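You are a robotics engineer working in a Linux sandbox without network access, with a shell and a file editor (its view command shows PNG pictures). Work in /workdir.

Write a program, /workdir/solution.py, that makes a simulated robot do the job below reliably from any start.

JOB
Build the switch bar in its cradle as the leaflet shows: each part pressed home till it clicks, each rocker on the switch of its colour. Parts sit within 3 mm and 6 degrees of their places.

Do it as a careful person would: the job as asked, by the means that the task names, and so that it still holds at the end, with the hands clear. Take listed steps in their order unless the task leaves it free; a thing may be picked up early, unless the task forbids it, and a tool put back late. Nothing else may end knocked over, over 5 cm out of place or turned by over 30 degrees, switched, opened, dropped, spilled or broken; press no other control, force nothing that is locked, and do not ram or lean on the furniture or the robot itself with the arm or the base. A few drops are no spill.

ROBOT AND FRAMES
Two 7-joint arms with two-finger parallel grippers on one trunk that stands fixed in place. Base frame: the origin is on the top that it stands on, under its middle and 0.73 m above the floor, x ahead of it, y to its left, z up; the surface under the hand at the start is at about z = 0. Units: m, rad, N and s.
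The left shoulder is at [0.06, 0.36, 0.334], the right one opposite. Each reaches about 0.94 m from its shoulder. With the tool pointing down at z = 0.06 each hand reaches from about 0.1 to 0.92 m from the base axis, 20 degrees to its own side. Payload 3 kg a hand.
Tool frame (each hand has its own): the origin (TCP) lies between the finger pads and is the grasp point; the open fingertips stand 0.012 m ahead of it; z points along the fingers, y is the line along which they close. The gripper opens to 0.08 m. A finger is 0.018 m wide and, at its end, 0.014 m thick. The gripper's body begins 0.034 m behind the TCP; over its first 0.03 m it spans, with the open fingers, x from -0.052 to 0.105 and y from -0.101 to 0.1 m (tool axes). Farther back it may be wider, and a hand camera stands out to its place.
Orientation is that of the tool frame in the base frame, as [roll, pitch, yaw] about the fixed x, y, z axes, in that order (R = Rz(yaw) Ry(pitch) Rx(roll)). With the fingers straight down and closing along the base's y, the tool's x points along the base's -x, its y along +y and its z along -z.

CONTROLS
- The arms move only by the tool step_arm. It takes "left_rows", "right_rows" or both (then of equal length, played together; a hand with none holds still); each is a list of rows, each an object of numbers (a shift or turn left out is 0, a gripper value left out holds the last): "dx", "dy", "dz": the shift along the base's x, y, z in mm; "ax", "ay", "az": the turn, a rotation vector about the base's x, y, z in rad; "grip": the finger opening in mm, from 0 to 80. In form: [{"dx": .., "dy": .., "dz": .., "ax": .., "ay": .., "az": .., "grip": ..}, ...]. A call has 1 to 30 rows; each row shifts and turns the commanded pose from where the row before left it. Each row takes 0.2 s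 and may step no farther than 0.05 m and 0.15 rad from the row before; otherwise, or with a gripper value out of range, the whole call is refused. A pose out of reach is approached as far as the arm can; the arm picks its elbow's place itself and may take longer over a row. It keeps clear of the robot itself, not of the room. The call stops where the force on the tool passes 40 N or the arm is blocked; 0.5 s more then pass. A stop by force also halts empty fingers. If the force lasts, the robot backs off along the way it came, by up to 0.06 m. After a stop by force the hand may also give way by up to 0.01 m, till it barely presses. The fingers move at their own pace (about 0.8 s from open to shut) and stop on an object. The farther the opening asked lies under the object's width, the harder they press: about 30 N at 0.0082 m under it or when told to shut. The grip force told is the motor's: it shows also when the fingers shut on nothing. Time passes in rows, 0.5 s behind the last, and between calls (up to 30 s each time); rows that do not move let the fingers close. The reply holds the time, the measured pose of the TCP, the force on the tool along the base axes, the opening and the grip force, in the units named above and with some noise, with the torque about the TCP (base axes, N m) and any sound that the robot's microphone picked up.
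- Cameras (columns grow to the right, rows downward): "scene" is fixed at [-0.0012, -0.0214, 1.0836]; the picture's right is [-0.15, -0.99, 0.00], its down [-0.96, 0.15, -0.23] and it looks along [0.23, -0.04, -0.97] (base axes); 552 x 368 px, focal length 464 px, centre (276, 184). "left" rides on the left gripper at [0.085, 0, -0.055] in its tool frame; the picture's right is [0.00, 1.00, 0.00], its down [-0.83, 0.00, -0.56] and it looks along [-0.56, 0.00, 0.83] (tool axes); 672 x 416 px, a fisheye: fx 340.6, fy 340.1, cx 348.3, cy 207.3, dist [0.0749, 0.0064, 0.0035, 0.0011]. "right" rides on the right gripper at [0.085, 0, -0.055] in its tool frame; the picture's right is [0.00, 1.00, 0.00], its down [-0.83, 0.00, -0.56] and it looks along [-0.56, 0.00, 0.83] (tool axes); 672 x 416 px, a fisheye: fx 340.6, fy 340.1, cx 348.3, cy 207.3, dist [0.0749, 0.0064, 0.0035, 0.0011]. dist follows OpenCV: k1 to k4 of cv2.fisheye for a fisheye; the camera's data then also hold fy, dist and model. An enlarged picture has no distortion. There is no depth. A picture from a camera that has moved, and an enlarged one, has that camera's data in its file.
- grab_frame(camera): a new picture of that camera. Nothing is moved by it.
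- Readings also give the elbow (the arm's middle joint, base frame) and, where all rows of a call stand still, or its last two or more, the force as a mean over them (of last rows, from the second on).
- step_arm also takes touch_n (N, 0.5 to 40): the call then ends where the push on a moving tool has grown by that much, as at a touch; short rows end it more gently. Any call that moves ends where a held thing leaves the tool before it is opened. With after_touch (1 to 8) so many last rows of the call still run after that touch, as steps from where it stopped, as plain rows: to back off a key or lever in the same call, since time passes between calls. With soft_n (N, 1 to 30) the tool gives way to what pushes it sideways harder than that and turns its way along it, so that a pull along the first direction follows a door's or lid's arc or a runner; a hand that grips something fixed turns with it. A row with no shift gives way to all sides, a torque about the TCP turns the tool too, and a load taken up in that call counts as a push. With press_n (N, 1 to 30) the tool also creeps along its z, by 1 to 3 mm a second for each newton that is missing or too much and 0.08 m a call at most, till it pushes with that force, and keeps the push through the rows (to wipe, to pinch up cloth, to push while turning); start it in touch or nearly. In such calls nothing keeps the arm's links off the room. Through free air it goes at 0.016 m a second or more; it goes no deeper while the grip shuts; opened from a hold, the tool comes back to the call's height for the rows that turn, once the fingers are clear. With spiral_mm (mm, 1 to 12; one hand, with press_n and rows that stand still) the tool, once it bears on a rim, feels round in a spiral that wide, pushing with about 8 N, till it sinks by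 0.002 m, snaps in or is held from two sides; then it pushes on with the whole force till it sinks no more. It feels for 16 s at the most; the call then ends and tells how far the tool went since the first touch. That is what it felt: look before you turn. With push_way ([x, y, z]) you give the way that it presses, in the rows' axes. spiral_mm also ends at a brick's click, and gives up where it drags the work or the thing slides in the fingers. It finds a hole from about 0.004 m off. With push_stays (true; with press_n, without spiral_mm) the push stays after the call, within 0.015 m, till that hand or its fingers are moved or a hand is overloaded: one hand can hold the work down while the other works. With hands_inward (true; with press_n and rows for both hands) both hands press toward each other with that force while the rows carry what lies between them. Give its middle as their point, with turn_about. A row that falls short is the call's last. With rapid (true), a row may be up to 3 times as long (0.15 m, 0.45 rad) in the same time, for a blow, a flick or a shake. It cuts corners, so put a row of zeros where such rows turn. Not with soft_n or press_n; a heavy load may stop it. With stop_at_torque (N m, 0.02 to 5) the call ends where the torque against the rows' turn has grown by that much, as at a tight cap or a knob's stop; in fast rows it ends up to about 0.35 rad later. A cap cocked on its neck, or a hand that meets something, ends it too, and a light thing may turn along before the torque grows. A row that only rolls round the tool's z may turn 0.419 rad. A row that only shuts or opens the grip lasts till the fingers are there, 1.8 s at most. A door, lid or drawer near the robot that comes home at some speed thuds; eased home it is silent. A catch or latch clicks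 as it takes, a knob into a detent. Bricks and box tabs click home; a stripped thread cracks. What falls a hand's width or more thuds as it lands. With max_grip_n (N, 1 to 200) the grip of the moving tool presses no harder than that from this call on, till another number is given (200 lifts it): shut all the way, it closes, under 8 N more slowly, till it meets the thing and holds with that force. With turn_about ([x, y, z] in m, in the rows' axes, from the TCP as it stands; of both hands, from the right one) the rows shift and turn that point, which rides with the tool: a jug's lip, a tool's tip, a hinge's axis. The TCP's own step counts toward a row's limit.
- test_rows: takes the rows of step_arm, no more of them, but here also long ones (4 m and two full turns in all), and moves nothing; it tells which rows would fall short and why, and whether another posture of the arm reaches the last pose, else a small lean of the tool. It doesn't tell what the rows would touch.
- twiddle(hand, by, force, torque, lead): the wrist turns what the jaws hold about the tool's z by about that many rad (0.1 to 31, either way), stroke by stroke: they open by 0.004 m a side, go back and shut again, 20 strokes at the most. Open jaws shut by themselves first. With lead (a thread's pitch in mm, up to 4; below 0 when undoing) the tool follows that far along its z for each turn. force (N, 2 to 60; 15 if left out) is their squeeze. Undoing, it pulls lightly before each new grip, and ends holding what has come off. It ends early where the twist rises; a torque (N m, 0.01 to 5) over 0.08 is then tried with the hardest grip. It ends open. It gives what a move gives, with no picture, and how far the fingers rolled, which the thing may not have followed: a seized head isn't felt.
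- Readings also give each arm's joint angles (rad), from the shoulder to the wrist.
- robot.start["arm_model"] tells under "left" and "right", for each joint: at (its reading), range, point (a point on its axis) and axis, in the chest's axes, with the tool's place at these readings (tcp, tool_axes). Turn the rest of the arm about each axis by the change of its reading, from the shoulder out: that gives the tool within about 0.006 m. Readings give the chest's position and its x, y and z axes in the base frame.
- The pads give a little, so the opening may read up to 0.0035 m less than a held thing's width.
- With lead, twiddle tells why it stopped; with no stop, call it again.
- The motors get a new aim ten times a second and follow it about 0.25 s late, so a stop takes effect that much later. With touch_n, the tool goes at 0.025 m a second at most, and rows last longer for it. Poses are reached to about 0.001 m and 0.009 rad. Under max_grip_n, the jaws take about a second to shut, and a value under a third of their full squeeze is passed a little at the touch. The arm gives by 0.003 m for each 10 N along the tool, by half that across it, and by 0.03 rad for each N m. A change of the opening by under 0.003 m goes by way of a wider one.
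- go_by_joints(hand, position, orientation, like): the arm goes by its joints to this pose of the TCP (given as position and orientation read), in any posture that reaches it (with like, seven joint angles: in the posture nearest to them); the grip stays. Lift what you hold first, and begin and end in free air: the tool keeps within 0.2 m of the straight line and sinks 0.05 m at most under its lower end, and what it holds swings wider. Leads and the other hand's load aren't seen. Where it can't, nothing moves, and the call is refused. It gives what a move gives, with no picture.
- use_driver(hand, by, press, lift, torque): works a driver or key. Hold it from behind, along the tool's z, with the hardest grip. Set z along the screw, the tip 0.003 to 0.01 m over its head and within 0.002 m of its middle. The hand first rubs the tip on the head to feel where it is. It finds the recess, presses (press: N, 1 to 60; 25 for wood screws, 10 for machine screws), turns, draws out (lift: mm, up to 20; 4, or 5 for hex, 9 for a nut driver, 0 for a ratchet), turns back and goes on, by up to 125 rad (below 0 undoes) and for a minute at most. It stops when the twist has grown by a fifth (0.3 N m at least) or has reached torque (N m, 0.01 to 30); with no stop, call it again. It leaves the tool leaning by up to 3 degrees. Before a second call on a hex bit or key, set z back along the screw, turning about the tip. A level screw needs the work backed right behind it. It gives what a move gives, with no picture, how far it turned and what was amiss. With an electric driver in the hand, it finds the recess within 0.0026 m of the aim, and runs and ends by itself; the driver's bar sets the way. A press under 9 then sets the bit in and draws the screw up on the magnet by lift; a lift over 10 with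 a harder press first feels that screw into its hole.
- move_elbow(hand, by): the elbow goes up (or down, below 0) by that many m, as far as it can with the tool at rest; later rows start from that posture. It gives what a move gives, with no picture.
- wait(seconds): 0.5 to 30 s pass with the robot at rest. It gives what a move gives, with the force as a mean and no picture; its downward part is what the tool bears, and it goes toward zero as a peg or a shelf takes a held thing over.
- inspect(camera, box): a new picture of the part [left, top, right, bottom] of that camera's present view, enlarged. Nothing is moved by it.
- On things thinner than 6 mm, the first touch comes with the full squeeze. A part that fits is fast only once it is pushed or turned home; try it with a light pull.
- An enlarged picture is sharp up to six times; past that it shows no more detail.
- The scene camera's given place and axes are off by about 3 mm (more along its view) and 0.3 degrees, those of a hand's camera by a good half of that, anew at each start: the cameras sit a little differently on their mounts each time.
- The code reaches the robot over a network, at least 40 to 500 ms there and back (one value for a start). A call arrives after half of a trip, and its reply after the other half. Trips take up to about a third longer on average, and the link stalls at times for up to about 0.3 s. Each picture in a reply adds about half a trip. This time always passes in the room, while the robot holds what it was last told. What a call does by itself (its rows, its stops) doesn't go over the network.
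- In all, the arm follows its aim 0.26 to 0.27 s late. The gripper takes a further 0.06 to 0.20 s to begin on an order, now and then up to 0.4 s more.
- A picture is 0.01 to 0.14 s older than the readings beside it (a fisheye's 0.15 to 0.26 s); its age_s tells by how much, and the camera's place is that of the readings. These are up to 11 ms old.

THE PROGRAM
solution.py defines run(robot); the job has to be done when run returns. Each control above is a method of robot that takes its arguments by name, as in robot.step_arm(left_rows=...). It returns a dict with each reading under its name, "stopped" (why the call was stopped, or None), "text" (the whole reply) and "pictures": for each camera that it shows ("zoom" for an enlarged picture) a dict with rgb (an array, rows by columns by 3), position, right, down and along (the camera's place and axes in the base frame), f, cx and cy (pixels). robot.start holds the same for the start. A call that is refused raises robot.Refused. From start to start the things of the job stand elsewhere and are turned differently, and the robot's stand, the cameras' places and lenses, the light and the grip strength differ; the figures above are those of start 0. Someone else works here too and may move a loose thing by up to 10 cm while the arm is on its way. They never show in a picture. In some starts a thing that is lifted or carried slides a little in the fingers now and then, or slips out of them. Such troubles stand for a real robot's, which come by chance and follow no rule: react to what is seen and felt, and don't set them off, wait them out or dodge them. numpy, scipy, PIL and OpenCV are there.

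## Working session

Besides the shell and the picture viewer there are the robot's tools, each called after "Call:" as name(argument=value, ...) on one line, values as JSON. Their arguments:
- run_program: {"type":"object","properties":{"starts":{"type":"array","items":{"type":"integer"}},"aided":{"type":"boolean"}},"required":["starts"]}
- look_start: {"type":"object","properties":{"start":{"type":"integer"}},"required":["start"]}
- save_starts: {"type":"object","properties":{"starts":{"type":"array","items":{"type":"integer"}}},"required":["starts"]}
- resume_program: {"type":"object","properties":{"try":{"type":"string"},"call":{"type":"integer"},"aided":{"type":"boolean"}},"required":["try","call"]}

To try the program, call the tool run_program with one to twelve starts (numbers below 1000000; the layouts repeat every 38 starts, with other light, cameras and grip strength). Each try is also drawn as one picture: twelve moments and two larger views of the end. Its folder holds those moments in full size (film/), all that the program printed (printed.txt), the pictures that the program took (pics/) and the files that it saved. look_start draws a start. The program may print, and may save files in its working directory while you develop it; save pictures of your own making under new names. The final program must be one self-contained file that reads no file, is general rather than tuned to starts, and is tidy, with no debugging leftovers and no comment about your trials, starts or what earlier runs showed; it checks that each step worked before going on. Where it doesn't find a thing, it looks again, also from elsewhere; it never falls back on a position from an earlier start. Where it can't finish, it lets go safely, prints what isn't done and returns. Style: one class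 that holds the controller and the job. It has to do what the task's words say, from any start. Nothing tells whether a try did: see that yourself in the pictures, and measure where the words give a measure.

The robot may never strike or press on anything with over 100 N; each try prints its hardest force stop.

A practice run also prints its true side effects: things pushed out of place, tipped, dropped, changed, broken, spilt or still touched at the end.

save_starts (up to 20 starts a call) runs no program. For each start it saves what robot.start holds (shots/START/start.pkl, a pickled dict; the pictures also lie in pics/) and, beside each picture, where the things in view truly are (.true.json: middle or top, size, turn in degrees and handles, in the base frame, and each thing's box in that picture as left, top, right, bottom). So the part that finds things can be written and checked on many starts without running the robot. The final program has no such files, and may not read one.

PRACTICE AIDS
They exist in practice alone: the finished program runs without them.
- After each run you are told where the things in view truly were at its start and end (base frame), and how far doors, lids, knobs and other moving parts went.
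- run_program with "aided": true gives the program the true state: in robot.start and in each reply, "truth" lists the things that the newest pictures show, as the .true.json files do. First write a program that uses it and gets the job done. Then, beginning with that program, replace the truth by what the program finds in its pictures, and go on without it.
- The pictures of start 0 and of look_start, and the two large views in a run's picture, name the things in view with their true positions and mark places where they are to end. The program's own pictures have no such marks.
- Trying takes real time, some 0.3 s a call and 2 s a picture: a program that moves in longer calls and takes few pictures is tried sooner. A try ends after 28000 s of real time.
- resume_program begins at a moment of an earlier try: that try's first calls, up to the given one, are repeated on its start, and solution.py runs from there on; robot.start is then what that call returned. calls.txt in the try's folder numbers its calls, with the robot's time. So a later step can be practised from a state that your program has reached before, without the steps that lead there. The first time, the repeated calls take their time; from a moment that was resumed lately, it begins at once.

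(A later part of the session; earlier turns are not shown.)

```bash
cd /workdir && cat src/h_job.py
```

```text
# ---------------------------------------------------------------- the controller and the job

FLANGE = -110 * Z
PICTURE_SIZE, LENS_CENTRE = np.array([672, 416]), np.array([348, 207])
PARKING = {"left": frame(330, 600, 360, 0.7) @ DOWN, "right": frame(330, -600, 360, -0.7) @ DOWN}
OVERVIEWS = {"right": ((410, -360), (170, -360), (130, -80), (410, -50)), "left": ((410, 240), (150, 200))}
OTHER_OVERVIEWS = {"right": ((320, -500), (290, -210)), "left": ((290, 80), (340, 400))}
HOVER = {False: 45, True: 80}
PLAY = [0.6, 0.6, 0, 0, 0, 0.006]
ALOFT, ENTRY, HOPELESS, SEATED = 340, 14, 160, 0.42
FIRM_PRESSES, RESTING_FORCE, ARM_STIFFNESS, BAR_WEIGHT = (13, 19, 25), 4 * Z, np.array([4, 4, 2.5]), 0.7


class SwitchBarBuilder:
    """Finds the parts with the hand cameras and fits them into the cradle in the order of the leaflet."""

    def __init__(self, robot):
        self.robot = robot
        self.tool, self.force, self.width, self.squeeze, self.joints, self.elbow = {}, {}, {}, {}, {}, {}
        self.mount, self.cast = dict.fromkeys(FEET, MOUNT), {}
        self.cradle, self.rest, self.parts = cradle_part(), rest_part(), leaflet_parts()
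        self.bar, self.working = None, None
        self.clutter = np.full(MAP_CELLS, LEAFLET_HEIGHT, np.float32)
        self.clicked, self.stopped = False, None
        self.note(robot.wait(seconds=0.5))
        self.aim, self.arrivals = dict(self.tool), dict.fromkeys(FEET, 1)

    # ------------------------------------------------------------ moving

    def note(self, reply):
        for hand in FEET:
            self.tool[hand] = frame(*np.multiply(reply[hand + "_position"], 1000))
            self.tool[hand][:3, :3] = Rotation.from_euler("xyz", reply[hand + "_orientation"]).as_matrix()
            self.width[hand], self.elbow[hand] = reply[hand + "_width"] * 1000, reply[hand + "_elbow"][2] * 1000
            self.force[hand], self.squeeze[hand] = reply[hand + "_wrist_force"], reply[hand + "_finger_force"]
            self.joints[hand] = reply[hand + "_joint angles"]
        for sound in re.findall("snap|click|pop", " ".join(re.findall("heard:.*", reply["text"]))):
            self.clicked = sound != "pop"
        self.stopped = reply["stopped"]
        return reply

    def send(self, hand, rows, **options):
        """Plays the rows; tells whether they all ran as asked."""
        for first in range(0, len(rows), 30):
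            reply = self.note(self.robot.step_arm(**{hand + "_rows": rows[first:first + 30]}, **options))
            cut_short = self.stopped or "out of reach" in reply["text"]
            if cut_short or "press_n" in options:
                self.aim[hand], self.arrivals[hand] = self.tool[hand], 1
            if cut_short:
                return False
        return True

    def rows_through(self, hand, poses, step):
        rows = []
        for start, end in zip([self.aim[hand], *poses], poses):
            shift, rotation = end[:3, 3] - start[:3, 3], rotation_between(start, end)
            count = int(max(np.linalg.norm(shift), 340 * np.linalg.norm(rotation)) / step) + 1
            rows += [dict(zip(("dx", "dy", "dz", "ax", "ay", "az"), (np.r_[shift, rotation] / count).tolist()))] * count
        return rows

    def follow(self, hand, poses, step, grip=None, **options):
        """Goes through the poses. The arm lands a little beside its aim, so the aim is averaged over arrivals."""
        rows = self.rows_through(hand, poses, step) + [{}]
        if grip is not None:
            rows[0] = dict(rows[0], grip=float(grip))
        if not self.send(hand, rows, **options):
            return False
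        self.arrivals[hand] += 1
        share, aim, reached = max(1 / self.arrivals[hand], 0.15), poses[-1], self.tool[hand]
        wrist = apply(aim, FLANGE)
        self.aim[hand] = (frame(*share * (apply(reached, FLANGE) - wrist))
                          @ turn(share * rotation_between(aim, reached), wrist) @ aim)
        return True

    def lower(self, hand, target, height, beyond, step, force):
        """Goes to a height above the target, then straight down until it is there or feels the force."""
        if not self.follow(hand, [frame(z=height) @ target], 5, touch_n=5):
            return False
        slant = (self.tool[hand] - self.aim[hand])[:3, :3] @ FLANGE
        target = frame(*slant) @ target
        target[:3, :3] = self.aim[hand][:3, :3]
        heights = [height - 1, -beyond] if beyond else [height - 1, 4, 2.5, 1.5, 0.7, 0]
        return self.follow(hand, [frame(z=z) @ target for z in heights], step, touch_n=force)

    def set_grip(self, hand, opening):
        return self.send(hand, [{"grip": float(opening)}, {}])

    def press(self, hand, force):
        """Pushes down, then eases off till the hand only rests on the thing: a catch gives way to a slight pull.
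        Gives the tool's pose under the push."""
        self.send(hand, [{}] * 4, press_n=force, push_way=[0, 0, -1])
        pressed, ease = self.tool[hand], (self.force[hand] - RESTING_FORCE) / ARM_STIFFNESS
        self.nudge(hand, [dict(zip(("dx", "dy", "dz"), ease.tolist())), {}, {}])
        return pressed

    def nudge(self, hand, rows):
        self.send(hand, rows)
        self.aim[hand], self.arrivals[hand] = self.tool[hand], 1

    def things(self, but=None):
        return [thing for thing in (self.cradle, self.rest, *self.parts) if thing.pose is not None and thing is not but]

    def known(self, but=None):
        return [(thing.body, thing.pose) for thing in self.things(but)]

    def heights(self, but=None):
        return np.maximum(self.clutter, height_map(self.known(but)))

    def maps(self, but):
        """The heights of all the other things, with a narrow, a middling and a wide margin round them."""
        heights = self.heights(but)
        return [grown(heights, margin) for margin in (1, 3, 8)]

    def headroom(self, but=None):
        """The surface that a travelling hand stays over."""
        return grown(np.maximum(self.heights(but), LOOSE_HEIGHT), 4) + 10

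    def verdict(self, hand, poses):
        """What the robot says about going through the poses."""
        try:
            return self.robot.test_rows(**{hand + "_rows": self.rows_through(hand, poses, np.inf)})["text"]
        except self.robot.Refused:
            return ""

    def in_reach(self, hand, poses):
        return "every row is in reach" in self.verdict(hand, poses)

    def work_free(self, hand):
        """Lifts a cramped arm a little, with such a shift and turn as its joints allow; tells whether it found one."""
        start = self.aim[hand]
        away = np.r_[unit(min(start[:2, 3] - POSTS, key=np.linalg.norm)), 0]
        for lean, twist, out in itertools.product((0, 0.2, -0.2), (0, 0.5, -0.5), (40, 0, -30)):
            pose = frame(*out * away + 45 * Z) @ turn(twist * Z + lean * np.cross(Z, away), start[:3, 3]) @ start
            if self.in_reach(hand, [pose]):
                self.follow(hand, [pose], 8, touch_n=8)
                return True
        return False

    def change_posture(self, hand, poses):
        """Rises as high as the arm lets it, then goes by the joints to the first of the poses that it can."""
        self.raise_elbow(hand)
        for _ in range(5):
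            for height in (ALOFT, 250, 170):
                top = frame(z=height - self.aim[hand][2, 3]) @ self.aim[hand]
                if height > self.aim[hand][2, 3] + 10 and self.in_reach(hand, [top]):
                    self.follow(hand, [top], 35)
            if self.tool[hand][2, 3] > 150 or not self.work_free(hand):
                break
        for pose in poses if self.tool[hand][2, 3] > 100 else ():
            with contextlib.suppress(self.robot.Refused):
                self.note(self.robot.go_by_joints(
                    hand=hand, position=(pose[:3, 3] / 1000).tolist(), like=easiest_posture(hand, pose).joints,
                    orientation=Rotation.from_matrix(pose[:3, :3]).as_euler("xyz").tolist()))
                self.aim[hand], self.arrivals[hand] = self.tool[hand], 1
                return not self.stopped
        return False

    def raise_elbow(self, hand):
        """The elbow stays as low as an awkward pose has left it, unless it is brought up again."""
        sag = easiest_posture(hand, self.tool[hand]).elbow - self.elbow[hand]
        if sag > 20:
            with contextlib.suppress(self.robot.Refused):
                self.note(self.robot.move_elbow(hand=hand, by=sag / 1000))
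                self.aim[hand], self.arrivals[hand] = self.tool[hand], 1

    def route(self, hand, goal, points, headroom, then):
        """Poses to the goal that are in reach: on the direct way, or else wide round the arms' feet and the mast."""
        start = self.aim[hand]
        for stops in ([start, goal], [start, backed_off(start), backed_off(goal), goal]):
            legs = [way(hand, a, b, points, headroom) for a, b in zip(stops, stops[1:])]
            poses = [pose for leg in legs for pose in leg[:-1:2]] + legs[-1][-1:]
            if self.in_reach(hand, [*thinned(poses), *then]):
                return poses
        return None

    def travel(self, hand, goal, load=None, grip=None, then=()):
        """Goes over everything to the goal, or to as far above it as it takes to stay clear, in a posture from which
        the poses that come then are in reach."""
        points, headroom = hand_points(round(grip or self.width[hand])), self.headroom(load)
        if load:
            points = np.vstack([points, apply(load.grip, lattice(load.body))])
        else:
            self.raise_elbow(hand)
        ends = arm_terms(hand, goal), arm_terms(hand, self.aim[hand]), np.zeros(6)
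        aloft = [arm_pose(hand, [400, np.clip(a[1], -0.8, 0.8), ALOFT, np.clip(b[3], -2, 2), 0, 0])
                 for b in ends for a in ends]
        wound_up = abs(self.joints[hand][2]) > 1.7 or abs(self.joints[hand][4]) > 1.9
        unwind = wound_up and not load and np.linalg.norm((goal - self.aim[hand])[:3, 3]) > 60
        for starts in (aloft if unwind else [], [], aloft, [frame(z=max(0, 120 - goal[2, 3])) @ goal]):
            if starts and not self.change_posture(hand, starts):
                continue
            poses = self.route(hand, goal, points, headroom, then)
            if poses and self.follow(hand, poses, 35 if load else 48, grip):
                if not load:
                    self.raise_elbow(hand)
                return True
            if poses and self.stopped:
                break
        return False

    def park(self, hand):
        parked = np.linalg.norm((self.tool[hand] - PARKING[hand])[:3, 3]) < 20
        return parked or self.travel(hand, PARKING[hand]) or self.travel(hand, PARKING[hand])

    def call_on(self, hand):
        """Parks the other hand; tells whether it is out of the way."""
        self.working = hand
        return self.park("left" if hand == "right" else "right")

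    # ------------------------------------------------------------ looking

    def look(self, hand, points=None, half=166):
        """An enlarged picture from the hand's camera that takes in the points, or else the middle of its view."""
        tool, middle = self.tool[hand], LENS_CENTRE
        if points is not None:
            seen = apply(inverse(tool @ self.mount[hand]), points)
            angle = np.arctan2(np.hypot(*seen[:, :2].T), seen[:, 2])[:, None]
            pixels = (LENS_CENTRE + unit(seen[:, :2]) * 340 * angle * (1 + 0.075 * angle ** 2)).clip(0, PICTURE_SIZE)
            middle, half = (pixels.min(0) + pixels.max(0)) / 2, int(np.clip(np.ptp(pixels, axis=0).max() / 2, 56, 200))
        middle = np.clip(middle.astype(int), half, PICTURE_SIZE - half)
        zoom = self.robot.inspect(camera=hand, box=np.r_[middle - half, middle + half].tolist())["pictures"]["zoom"]
        view = Record(hand=hand, rgb=zoom["rgb"], tool=tool, camera=tool @ self.mount[hand], focal=zoom["f"],
                      centre=np.array([zoom["cx"], zoom["cy"]]) - 0.5, width=self.width[hand],
                      gripper=gripper(self.width[hand], 0.8),
                      log=np.log(cv2.GaussianBlur(zoom["rgb"].astype(np.float32), (0, 0), 0.7) + 8))
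        view.free = unhidden(view)
        return view

    def look_at(self, hand, thing, pose, margin):
        return self.look(hand, apply(pose, solid(*(thing.size / 2 + (margin, margin, 0))).hulls[0] + thing.middle))

    def overview(self, places):
        """Pictures straight down on these places, from high up."""
        views = []
        for hand, spots in places.items():
            self.call_on(hand)
            taken = []
            for x, y in spots:
                self.travel(hand, frame(x + 30, y, 420) @ turn(0.5 * Y) @ DOWN @ frame(*-MOUNT[:3, 3]), grip=80)
                taken.append(self.look(hand))
            if hand not in self.cast:
                self.cast[hand] = colour_cast(taken)
            for view in taken:
                view.maps = colour_maps(view, self.cast[hand])
            views += taken
        return views

    def circle_cradle(self, hand):
        """Views of the cradle from all sides."""
        self.call_on(hand)
        views, (x, y, _) = [], self.cradle.pose[:3, 3]
        bearing = np.arctan2(y - FEET[hand][1], x - FEET[hand][0]) + EASY_TWIST[hand]
        for twist, side, leaning in ((-2.0, 55, True), (-0.7, -45, False), (0.5, -55, True), (1.8, 45, False)):
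            poses = [frame(x, y, 0, bearing + twist + extra) @ frame(45 - 30 * lean, aside, 100 + 45 * lean)
                     @ turn(0.25 * lean * Y) @ DOWN
                     for extra in (0, -0.3, 0.3) for lean in (leaning, not leaning) for aside in (side, -side)]
            if self.travel(hand, min(poses, key=lambda pose: max(2, strain(hand, pose)))):
                views.append(self.look_at(hand, self.cradle, self.cradle.pose, 10))
        return views

    def calibrate(self):
        """Finds how the cameras sit on the hands, and just where the cradle is; tells whether the views agree."""
        rounds = [self.circle_cradle(hand) for hand in FEET]
        corrections, pose, agreement = camera_corrections(sum(rounds, []), self.cradle.body, self.cradle.pose)
        if agreement < 0.5 or min(map(len, rounds)) < 3:
            return False
        self.mount, self.cradle.pose = {hand: MOUNT @ corrections[hand] for hand in FEET}, pose
        return True

    def identify(self, views):
        """Shares out the places in the views among the parts, in the way that suits them best all together."""
        places, matches = [], {}
        for row, thing in enumerate(self.parts):
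            lie, most = frame(z=REST_HEIGHT if thing.kind in ON_REST else 0), 14 if thing.kind == "module" else 6
            for score, pose in sightings(views, thing, [lie], most):
                middle = apply(pose, thing.middle)
                column = [np.linalg.norm(place - middle) < 12 for place in places + [middle]].index(True)
                places += [middle] * (column == len(places))
< truncated lines 281-344 >
...- near[:2])), 1):
            view = without(self.overview({hand: [spot]})[0], thing, self.things())
            suspects = [match for match in sightings([view], thing, resting_lies(thing), 8) if doubted(match) > 0.02
                        and all(np.linalg.norm(apply(match[1], thing.middle) - point) > 20 for point in tried)]
            if suspects and doubted(max(suspects, key=doubted)) > 0.15 / count:
                tried.append(apply(max(suspects, key=doubted)[1], thing.middle))
                matches += [match for match in [self.examine(thing, tried[-1])] if match[0]]
            if matches and doubted(max(matches, key=doubted)) > 0.35 / count:
                thing.likeness, thing.pose = max(matches, key=doubted)
                if heights_under(self.clutter, apply(thing.pose, thing.middle)) > 5:
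                    self.clutter[grown(height_map([(thing.body, thing.pose)]), 10) > 0] = 0
                return True
        return False

    def look_closely(self, hand, thing):
        """Corrects the thing's pose from the hand above it; tells whether it is there."""
        view, before = self.close_view(self.look_at(hand, thing, thing.pose, 14), thing), thing.pose
        score, pose = settle(view, thing, before)
        if upright(before) or score < thing.likeness / 2:
            score, pose = max((score, pose), sighting(view, thing, [before], apply(before, thing.middle), 12),
                              key=lambda match: match[0])
        if score < min(0.3, thing.likeness / 3):
            return False
        if thing.period == 0 and abs(pose[2, 2]) > 0.99:
            pose = frame(*(pose - before)[:3, 3]) @ before
        thing.pose = min(twins(thing, pose), key=lambda twin: np.linalg.norm(rotation_between(before, twin)))
        return True

    def look_in_hand(self, hand, thing):
        points = apply(thing.grip, solid(*(thing.size / 2 + 5)).hulls[0] + thing.middle).clip(-60, 85)
        return self.look(hand, apply(self.tool[hand], points))

    def seen_in_seat(self, hand, thing):
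        """Tells whether the thing shows in its seat; if so, finds where the bar lies within the cradle's play."""
        view = self.look_at(hand, self.parts[0], self.bar @ frame(z=25), 5)
        built = [other for other in self.parts if other.home or other is thing]
        body = join(*[moved(other.body, other.seat) for other in built])
        guesses = [self.bar] + [self.cradle.pose @ frame(x, y) for x in (-0.8, 0.8) for y in (-0.8, 0.8)]
        bar, _ = max((refine([view], body, guess, PLAY, [(self.cradle.body, self.cradle.pose)]) for guess in guesses),
                     key=lambda fit: fit[1])
        _, agreement = refine([view], thing.body, bar @ thing.seat, PLAY, self.known(thing))
        if agreement > SEATED:
            self.bar = bar
            for other in built:
                other.pose = bar @ other.seat
        return agreement > SEATED

    def look_again(self, hand, thing):
        """Checks the seat from other sides; forgets where the thing is if it doesn't show there."""
        for tool in vantage_points(hand, apply(thing.pose, thing.middle), self.headroom())[1]:
            if self.travel(hand, tool) and self.seen_in_seat(hand, thing):
                return True
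        thing.pose = None
        return False

    # ------------------------------------------------------------ planning

    def options(self, thing, maps, failures):
        """The ways to bring the thing into its seat, or else to a clearing to take it anew from there; best first."""
        waiting = []
        for grasp in sorted(grasps(thing, thing.pose), key=lambda grasp: grasp.cost):
            waiting.sort(key=lambda option: option.total)
            while waiting and waiting[0].total < grasp.cost:
                yield waiting.pop(0)
            crowded = grasp.cost + crowding(maps, grasp.opening, grasp.tool)
            for hand in FEET if crowded < HOPELESS else ():
                taking = crowded + strain(hand, grasp.tool) + (0 if hand == self.working else 1.5)
                taking += sum(repetition(failed, hand, grasp.tool) for failed in failures)
                choices = [(taking + DETOUR * (grasp.fitting + thing.moves / 2), None)]
                for goal in twins(thing, self.bar @ thing.seat) if grasp.fitting else ():
                    tool = goal @ inverse(grasp.grip)
                    choices.append((taking + strain(hand, tool) + 6 * max(0, overlap(maps[1], HAND_BODY, tool)), goal))
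                total, goal = min(choices, key=lambda choice: choice[0])
                if total < HOPELESS:
                    waiting.append(Record(**vars(grasp), hand=hand, goal=goal, seats=goal is not None, total=total))
        yield from sorted(waiting, key=lambda option: option.total)

    def plan(self, thing, failures):
        """The best of the options that the arm has a posture for."""
        maps, refused, hindered = self.maps(thing), [], set()
        for option in self.options(thing, maps, failures):
            hand, tool = option.hand, option.tool
            if hand in hindered or any(hand == other.hand and np.allclose(tool, other.tool) for other in refused):
                continue
            if not self.call_on(hand):
                hindered.add(hand)
                continue
            if (strain(hand, tool) < 12 or "no clear posture" not in self.verdict(hand, [tool])
                    or self.route(hand, tool, hand_points(option.opening), maps[2], [tool])):
                if not option.seats:
                    option.goal = clearing(thing, option, hand, maps)
                return option
            refused.append(option)
            if len(refused) > 80:
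                break
        return None

    # ------------------------------------------------------------ handling

    def holds(self, plan):
        return abs(self.width[plan.hand] + 0.7 - plan.width) < min(2.2, plan.width / 2)

    def is_empty(self, hand):
        return self.width[hand] < 1 or self.squeeze[hand] < 5

    def rise(self, hand, height):
        return self.follow(hand, [frame(z=z) @ self.aim[hand] for z in (2, 5, 10, 17, height)], 12)

    def take(self, plan, shift):
        """Goes down to the planned grasp, shifted, and grips; tells whether it has the thing."""
        hand, tool = plan.hand, shift @ plan.tool
        down = self.lower(hand, tool, 30, 0, 3, 4)
        if not down and (self.tool[hand] - tool)[2, 3] < 2:
            down = self.follow(hand, [frame(z=1.5) @ self.aim[hand]], 3)
        if down:
            self.set_grip(hand, 0)
            if self.holds(plan):
                return True
            self.set_grip(hand, plan.opening)
        self.rise(hand, 45)
        return False

    def learn_grip(self, thing, plan):
        """Measures how the thing sits in the fingers while it still lies where it was taken. Tells whether its
        edges across the fingers show where they should, as they don't if it was moved just before."""
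        tool, middle = self.tool[plan.hand], apply(thing.pose, thing.middle)
        squeezed = tool @ plan.grip
        shift = plan.level[:3, 1] * (plan.level[:3, 1] @ (apply(squeezed, thing.middle) - middle))
        pose = frame(*shift) @ turn(Z * rotation_between(thing.pose, squeezed)[2], middle) @ thing.pose
        thing.grip = inverse(tool) @ pose
        view = self.look_in_hand(plan.hand, thing)
        pose, agreement = refine([view], crosswise(thing.body, thing.grip), pose, [0.7, 0.7, 0, 0, 0, 0])
        pose, _ = refine([view], thing.body, pose, [0.7, 0.7, 0, 0, 0, 0.006 if thing.period else 0])
        thing.grip = inverse(tool) @ pose
        thing.look = refine([in_hand(view)], thing.body, thing.grip, HELD)[0]
        return agreement > 0.3

    def check_grip(self, hand, thing):
        """Follows what the thing has slid in the fingers."""
        look = held_pose(self.look_in_hand(hand, thing), thing.body, thing.look)
        thing.grip, thing.look = look @ inverse(thing.look) @ thing.grip, look

    def press_home(self, thing, plan):
        """Lowers the thing into its seat till it clicks; tells whether it is home and free of the fingers."""
        hand = plan.hand
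        for attempt in range(3):
            self.check_grip(hand, thing)
            target = plan.goal @ inverse(thing.grip)
            self.clicked = False
            self.lower(hand, target, ENTRY + 2, 8, 1.3, thing.handling.force)
            if attempt and not self.clicked and not self.is_down(thing, plan):
                self.send(hand, [{}] * 3, press_n=thing.handling.force, spiral_mm=3, push_way=[0, 0, -1])
            if (self.clicked or self.is_down(thing, plan)) and self.make_fast(thing, plan):
                return True
            self.follow(hand, [frame(z=ENTRY + 12) @ target], 4)
            if not self.holds(plan):
                break
        return False

    def is_down(self, thing, plan):
        return apply(self.tool[plan.hand] @ thing.grip, thing.middle)[2] - apply(plan.goal, thing.middle)[2] < 2.5

    def has_caught(self, hand):
        """Lifts the held thing a little. Tells whether it clicks as it is relieved, or brings the bar along."""
        self.nudge(hand, [{"dz": 1.5}] * 3 + [{}])
        weight = -self.note(self.robot.wait(seconds=1.5))[hand + "_mean force"][2]
        self.clicked |= weight > BAR_WEIGHT
        return self.clicked

    def make_fast(self, thing, plan):
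        """Presses the thing ever harder till it clicks and stays on its catch as the fingers open."""
        hand, opening = plan.hand, plan.width + thing.handling.play
        for force in FIRM_PRESSES:
            pressed = self.press(hand, force)
            self.clicked |= thing.kind == "box"
            if not self.clicked and self.has_caught(hand):
                pressed = self.press(hand, FIRM_PRESSES[-1])
            if self.clicked:
                self.nudge(hand, [{"dz": -0.1}, {"grip": float(opening)}, {}])
                if self.clicked:
                    return True
                self.follow(hand, [frame(z=z) @ pressed for z in (3, 1.5)], 2)
                self.set_grip(hand, 0)
                if not self.holds(plan):
                    self.set_grip(hand, opening)
                    break
                thing.grip = inverse(self.tool[hand]) @ plan.goal
        return False

    def let_go(self, plan):
        self.set_grip(plan.hand, plan.opening)
        self.rise(plan.hand, 45)

    def set_down(self, thing, plan, places):
        """Sets the held thing down on the first of the places that it gets to, or else straight under the hand."""
        hand, thing.pose = plan.hand, None
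        for place in places:
            tool = place @ inverse(thing.grip)
            if self.is_empty(hand) or self.travel(hand, frame(z=ENTRY + 12) @ tool, thing, then=[tool]):
                break
        if not self.is_empty(hand):
            height = apply(self.tool[hand] @ thing.grip, thing.corners)[:, 2].min()
            self.lower(hand, frame(z=-height) @ self.aim[hand], min(height, 15), 3, 2, 3)
            pose, thing.moves = self.tool[hand] @ thing.grip, thing.moves + 1
            standing = upright(plan.pose) and apart(thing, pose, levelled(thing, pose, 0)) < 3
            if standing and self.holds(plan) and not plan.seats:
                thing.pose, thing.likeness = levelled(thing, pose, 0), 1.0
        self.let_go(plan)

    def pick(self, thing, plan, failures):
        """Takes hold of the thing, if it still lies as it was seen; tells whether it has it."""
        hand, planned = plan.hand, thing.pose if thing.period else plan.pose
        thing.pose = planned
        if not self.travel(hand, frame(z=HOVER[thing.long]) @ plan.tool, grip=plan.opening, then=[plan.tool]):
            failures.append(plan)
            return False
        if not self.look_closely(hand, thing):
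            thing.pose = None
            return False
        if np.abs(apply(thing.pose, thing.corners) - apply(planned, thing.corners)).max() > 4:
            return False
        if self.take(plan, thing.pose @ inverse(planned)):
            if not plan.seats:
                thing.grip = plan.grip
                return True
            if self.learn_grip(thing, plan) or sum(repetition(failed, hand, plan.tool) > 0 for failed in failures) > 1:
                return True
            self.let_go(plan)
            thing.pose = None
        failures.append(plan)
        return False

    def deliver(self, thing, plan):
        """Carries the held thing to its goal; tells whether that is its seat and it is home there."""
        hand, origin, target = plan.hand, self.tool[plan.hand] @ thing.grip, plan.goal @ inverse(thing.grip)
        self.rise(hand, 24)
        if plan.seats and self.holds(plan):
            arrived = self.travel(hand, frame(z=ENTRY + 12) @ target, thing, then=[target])
            if arrived and self.holds(plan) and self.press_home(thing, plan):
                thing.pose = plan.goal
                self.rise(hand, 45)
                self.follow(hand, [frame(z=30) @ self.aim[hand]], 12, grip=80)
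                return self.clicked and (self.seen_in_seat(hand, thing) or self.look_again(hand, thing))
        if plan.seats and not self.is_empty(hand):
            plan.goal = clearing(thing, plan, hand, self.maps(thing))
        self.set_down(thing, plan, [plan.goal, origin])
        return False

    def fit(self, thing):
        """Brings one part home, wherever it gets to on the way; tells whether it did."""
        failures, last_seen = [], self.bar[:3, 3]
        for _ in range(20):
            if thing.moves > 6 or thing.pose is None and not self.find(thing, last_seen):
                break
            last_seen, plan = thing.pose[:3, 3], self.plan(thing, failures)
            if plan is None:
                break
            if self.pick(thing, plan, failures):
                thing.home, last_seen = self.deliver(thing, plan), self.tool[plan.hand][:3, 3]
                if thing.home:
                    break
        return thing.home

    def unload(self, hand):
        """Lowers what the hand may still hold till it rests on something, and lets it go."""
        if not self.is_empty(hand):
            self.follow(hand, [frame(z=-self.aim[hand][2, 3]) @ self.aim[hand]], 3, touch_n=3)
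            self.set_grip(hand, min(80, self.width[hand] + 8))
            self.rise(hand, 45)

    def build(self):
        try:
            if self.survey():
                all(self.fit(thing) for thing in self.parts)
            else:
                print("The cradle wasn't found.")
        except self.robot.Refused as refusal:
            print("The robot refused a call:", refusal)
        for hand in FEET:
            self.unload(hand)
            self.park(hand)
        missing = [thing.name for thing in self.parts if not thing.home]
        print("Not fitted: " + ", ".join(missing) if missing else "The switch bar is built.")
```

```bash
cd /workdir && sed -n 278,346p src/h_job.py; cat dbg.py e0.py mk.py; python mk.py dbg.py e0.py; python -c "import ast;ast.parse(open('solution.py').read())"
```

```text
                middle = apply(pose, thing.middle)
                column = [np.linalg.norm(place - middle) < 12 for place in places + [middle]].index(True)
                places += [middle] * (column == len(places))
                matches.setdefault((row, column), (score, pose))
        scores = np.zeros((len(self.parts), len(places)))
        for cell, (score, _) in matches.items():
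            scores[cell] = max(0, score - 0.35)
        for cell in zip(*linear_sum_assignment(scores, maximize=True)):
            if scores[cell]:
                self.parts[cell[0]].pose = matches[cell][1]

    def survey(self):
        """Finds the cradle, the cameras' places on the hands, the parts and whatever else is on the table."""
        views = []
        for places in (OVERVIEWS, OTHER_OVERVIEWS):
            views += self.overview(places)
            found = sightings(views, self.cradle, [frame()], 4)
            if found and found[0][0] > 0.4:
                break
        else:
            return False
        self.cradle.pose = min(twins(self.cradle, found[0][1]), key=lambda pose: pose[1, 0])
        self.clutter = clutter_map(views, self.known())
        if not (self.calibrate() or self.calibrate()):
            return False
        self.bar = self.cradle.pose
        views = [from_camera(view, view.tool @ self.mount[view.hand]) for view in views]
        self.identify(views)
        frames = [thing.pose[:2, 3] for thing in self.things() if thing.kind in ON_REST]
        if len(frames) == 2:
            self.rest.pose = frame(*np.mean(frames, 0), 0, np.arctan2(*(frames[1] - frames[0])[::-1]))
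        self.clutter = clutter_map(views, self.known())
        return True

    def close_view(self, view, thing):
        view.maps = colour_maps(view, self.cast[view.hand])
        return without(view, thing, self.things(thing))

    def examine(self, thing, point):
        """Looks at a point from four sides. Gives how surely the thing lies there, and its pose."""
        headroom, reach, views = self.headroom(), np.linalg.norm(thing.size) / 2 + 12, []
        tours = {hand: vantage_points(hand, point, headroom) for hand in FEET}
        hand = min(FEET, key=lambda side: tours[side][0])
        for tool in tours[hand][1] if self.call_on(hand) else ():
            if self.travel(hand, tool, grip=80):
                views.append(self.close_view(self.look(hand, point + solid(reach, reach, 15).hulls[0]), thing))
        if len(views) < 2:
            return 0.0, None
        near = [(body, pose) for body, pose in self.known() if np.linalg.norm(pose[:2, 3] - point[:2]) < 240]
        score, pose = locate(views, thing, point, near)
        for floor in (0, REST_HEIGHT) if thing.long else (0,):
            if apart(thing, pose, levelled(thing, pose, floor)) < 3:
                pose = levelled(thing, pose, floor)
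        return score, pose

    def find(self, thing, near):
        """Looks for the thing near a place, then farther and farther off, and then takes fainter likenesses too."""
        def doubted(match):
            middle = apply(match[1], thing.middle)
            if any(np.linalg.norm(middle - place) < 10 for place in taken):
                return 0.0
            return match[0] * (0.4 if heights_under(self.clutter, middle) > 5 else 1)

        thing.pose, tried, matches = None, [], []
        taken = [apply(other.pose, other.middle) for other in self.things() if not other.long]
        spots = [(hand, spot) for places in (OVERVIEWS, OTHER_OVERVIEWS) for hand in places for spot in places[hand]]
        for count, (hand, spot) in enumerate(sorted(spots, key=lambda pair: np.linalg.norm(pair[1] - near[:2])), 1):
            view = without(self.overview({hand: [spot]})[0], thing, self.things())
            suspects = [match for match in sightings([view], thing, resting_lies(thing), 8) if doubted(match) > 0.02
import pickle,time
np.set_printoptions(suppress=True,precision=1,linewidth=200)
LOG=open('log.txt','w')
def log(*a): print(*a,file=LOG,flush=True)
def six(T): return np.r_[T[:3,3],Rotation.from_matrix(T[:3,:3]).as_rotvec()/DEG]
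AG=[]; _refine=refine
def refine(*a,**k):
    r=_refine(*a,**k); AG.append(r[1]); del AG[:-4]; return r
CA=[]; _cc=camera_corrections
def camera_corrections(*a):
    r=_cc(*a); CA.append(r[2]); return r
class Dev(SwitchBarBuilder):
    total=0; limit=2500; n=0; t=0; now=''; events=[]
    def event(self,s): self.events.append(f'{self.now}:{s}'); log('  ## EVENT',s)
    def note(self,reply):
        r=super().note(reply); self.reply=r; self.t=r['time_s']; known=('head pan','left_','right_','chest','time_s','left joints','right joints')
        extra=[l[:220] for l in r['text'].split('\n') if not l.startswith(known) and 'as was asked' not in l and 'stops so far' not in l]
        if extra: log('   !',r['time_s'],extra)
        if 'left the tool' in r['text']:
            p=self.tool[self.working][:3,3]; g=self.taken; goal=self.bar@self.thing.seat
            self.event(f'DROP(t{self.t-g[0]:.0f} d{np.linalg.norm((p-g[1])[:2]):.0f} left{np.linalg.norm((p-goal[:3,3])[:2]):.0f} z{p[2]:.0f})')
        if self.t>self.limit: raise SystemExit('time')
        if 'out of reach' in r['text']: self.event('reach'); log(r['text'])
        if 'heard: pop' in r['text']: self.event('POP')
        if 'blocked' in str(r['stopped']) or '40' in str(r['stopped']): self.event('blocked'); log(r['text'])
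        return r
    def look(self,hand,*a,**k):
        v=super().look(hand,*a,**k); Dev.n+=1; v.n=Dev.n
        pickle.dump(dict(jpg=cv2.imencode('.jpg',v.rgb,[cv2.IMWRITE_JPEG_QUALITY,97,cv2.IMWRITE_JPEG_SAMPLING_FACTOR,cv2.IMWRITE_JPEG_SAMPLING_FACTOR_444])[1],**{k:getattr(v,k) for k in('hand','tool','camera','focal','centre','width')},cast=self.cast.get(hand),parts=[(t.name,t.pose,getattr(t,'grip',None),t.home,getattr(t,'look',None)) for t in self.parts],bar=self.bar,cradle=self.cradle.pose,now=self.now,by=sys._getframe(2).f_code.co_name),open(f'v{Dev.n:03d}.pkl','wb'))
        return v
    def truth(self,thing):
        r=self.robot.grab_frame(camera='scene'); t=r.get('truth') or []; t=t['things'] if isinstance(t,dict) else t
        for x in t:
            if all(w in x['name'] for w in thing.name.split() if w not in('first','second')): log('   truth',{k:v for k,v in x.items() if k!='box'})
    def state(self): pickle.dump({k:getattr(self,k) for k in('cast','mount','cradle','parts','bar')}|{'clutter':self.clutter.astype(np.float16)},open(f'state_{self.now.replace(" ","_")}.pkl','wb'))
    def calibrate(self):
        r=super().calibrate()
        for hand in FEET: log('cal',hand,r,six(inverse(MOUNT)@self.mount[hand]),'cradle',self.cradle.pose[:2,3],round(heading(self.cradle.pose)/DEG,2),'%.2f'%CA[-1])
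        if CA[-1]<.7: self.event('cal%.2f'%CA[-1])
        return r
    def verdict(self,hand,poses):
        r=super().verdict(hand,poses); self.tests+=1; Dev.total+=1
        if Dev.total>1500: raise SystemExit('tests')
        if 'every row' not in r: log('   test',hand,len(poses),'%.0f'%strain(hand,poses[-1]),six(poses[-1])[:3],r[:160],'| NO' if 'no clear' in r else '| alt')
        return r
    tests=0
    def change_posture(self,hand,pose):
        r=super().change_posture(hand,pose); self.event('joints' if r else 'JOINTS?'); log('   q',self.reply[hand+'_joint angles']); return r
    def work_free(self,hand):
        a=self.tool[hand]; self.tests=0; r=super().work_free(hand); self.event('free' if r else 'FREE?'); log('   free',self.tests,(self.tool[hand]-a)[:3,3],rotation_between(a,self.tool[hand]),self.joints[hand]); return r
    def raise_elbow(self,hand):
        e,t=self.elbow[hand],self.t; super().raise_elbow(hand)
        if self.t>t: log('   elbow %.0f -> %.0f (%.0f) %.0fs'%(e,self.elbow[hand],easiest_posture(hand,self.tool[hand]).elbow,self.t-t),self.reply[hand+'_joint angles'])
    def plan(self,thing,failures):
        self.tests=0; t0=time.process_time(); p=super().plan(thing,failures)
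        if p is None: self.event('noplan'); return p
        log(f' plan t={self.t} {p.hand} seats={p.seats} cost {p.total:.0f} strain {strain(p.hand,p.tool):.0f} pitch {p.pitch/DEG:.0f} roll {p.roll/DEG:.0f} w{p.width:.0f} open {p.opening} at',thing.pose[:3,3],'tests',self.tests,'cpu %.0f'%(time.process_time()-t0))
        if not p.seats: self.event('roll' if abs(p.roll)>.5 else 'reloc')
        return p
    def look_closely(self,hand,thing):
        b=thing.pose; r=super().look_closely(hand,thing); log(f' hover v{Dev.n}',r,six(inverse(b)@thing.pose))
        if not r: self.event('gone')
        return r
    def find(self,thing,near):
        r=super().find(thing,near); log(f' find v{Dev.n}',r,near,six(thing.pose) if r else '')
        self.truth(thing)
        if not r: self.event('lost')
        return r
    def examine(self,thing,point):
        s,p=super().examine(thing,point); log(f' examine v{Dev.n}',point,'%.2f'%s,*((apply(p,thing.middle),'tilt %.0f'%(np.arccos(p[2,2].clip(-1,1))/DEG)) if s else ()))
        if s and not upright(p): self.event('tilt%.0f'%(np.arccos(p[2,2].clip(-1,1))/DEG))
        return s,p
    def take(self,plan,shift):
        r=super().take(plan,shift); self.taken=self.t,self.tool[plan.hand][:3,3]; log(' take',r,'w %.1f'%self.width[plan.hand],six(inverse(shift@plan.tool)@self.tool[plan.hand]))
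        if not r: self.event('miss')
        return r
    def learn_grip(self,thing,plan):
        r=super().learn_grip(thing,plan); self.taken=self.t,self.tool[plan.hand][:3,3]; log(f' grip v{Dev.n}',six(thing.grip@inverse(plan.grip)),'bias',six(thing.look@inverse(thing.grip)),'agree %.2f'%AG[-3])
        if not r: self.event('badgrip')
        return r
    def check_grip(self,hand,thing):
        g=thing.grip; super().check_grip(hand,thing); d=six(thing.grip@inverse(g)); log(f' slid v{Dev.n}',d,'w %.1f'%self.width[hand])
        if np.abs(d[:3]).max()>1.2 or np.abs(d[3:]).max()>3: self.event('slid%.0f'%d[2])
    def send(self,hand,rows,**o):
        r=super().send(hand,rows,**o)
        if self.pressing and o:
            th,pl=self.pressing; log('   ',{k:v for k,v in o.items() if k!='push_way'},len(rows),r,six(inverse(pl.goal)@self.tool[hand]@th.grip),'F',self.reply[hand+'_wrist_force'],'click' if self.clicked else '')
        if 'spiral_mm' in o: self.event('spiral')
        return r
    pressing=None
    def nudge(self,hand,rows):
        a=self.tool[hand]; super().nudge(hand,rows); log('    open' if any('grip' in r for r in rows) else '    nudge',(self.tool[hand]-a)[:3,3],'F',self.force[hand],'w %.1f'%self.width[hand])
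    def has_caught(self,hand):
        r=super().has_caught(hand); log('    pull',r,self.reply[hand+'_mean force']); self.event('caught' if r else 'pull'); return r
    def press_home(self,thing,plan):
        self.pressing=thing,plan; r=super().press_home(thing,plan); self.pressing=None; log(' home',r)
        if not r: self.event('nothome')
        return r
    def seen_in_seat(self,hand,thing):
        r=super().seen_in_seat(hand,thing); self.agreement=AG[-1]; log(f' bar v{Dev.n}',six(inverse(self.cradle.pose)@self.bar)[[0,1,5]].round(2).tolist(),'%.2f'%self.agreement)
        if self.agreement<.55: self.event('seat%.2f'%self.agreement)
        return r
    def fit(self,thing):
        self.thing=thing; self.now=thing.name; log('==',thing.name,'t',self.t); self.state(); r=super().fit(thing)
        if not r: self.event('FAIL')
        return r
import sys
def run(robot):
    j=Dev(robot)
    try: j.build()
    finally: print(' '.join(j.events)[:600])
import sys,glob
s=''.join(open(f).read() for f in sorted(glob.glob('/workdir/src/*.py')))
if len(sys.argv)>1: s+='\n\n'+''.join(open(f).read() for f in sys.argv[1:])
open('/workdir/solution.py','w').write(s); compile(s,'s','exec')
```

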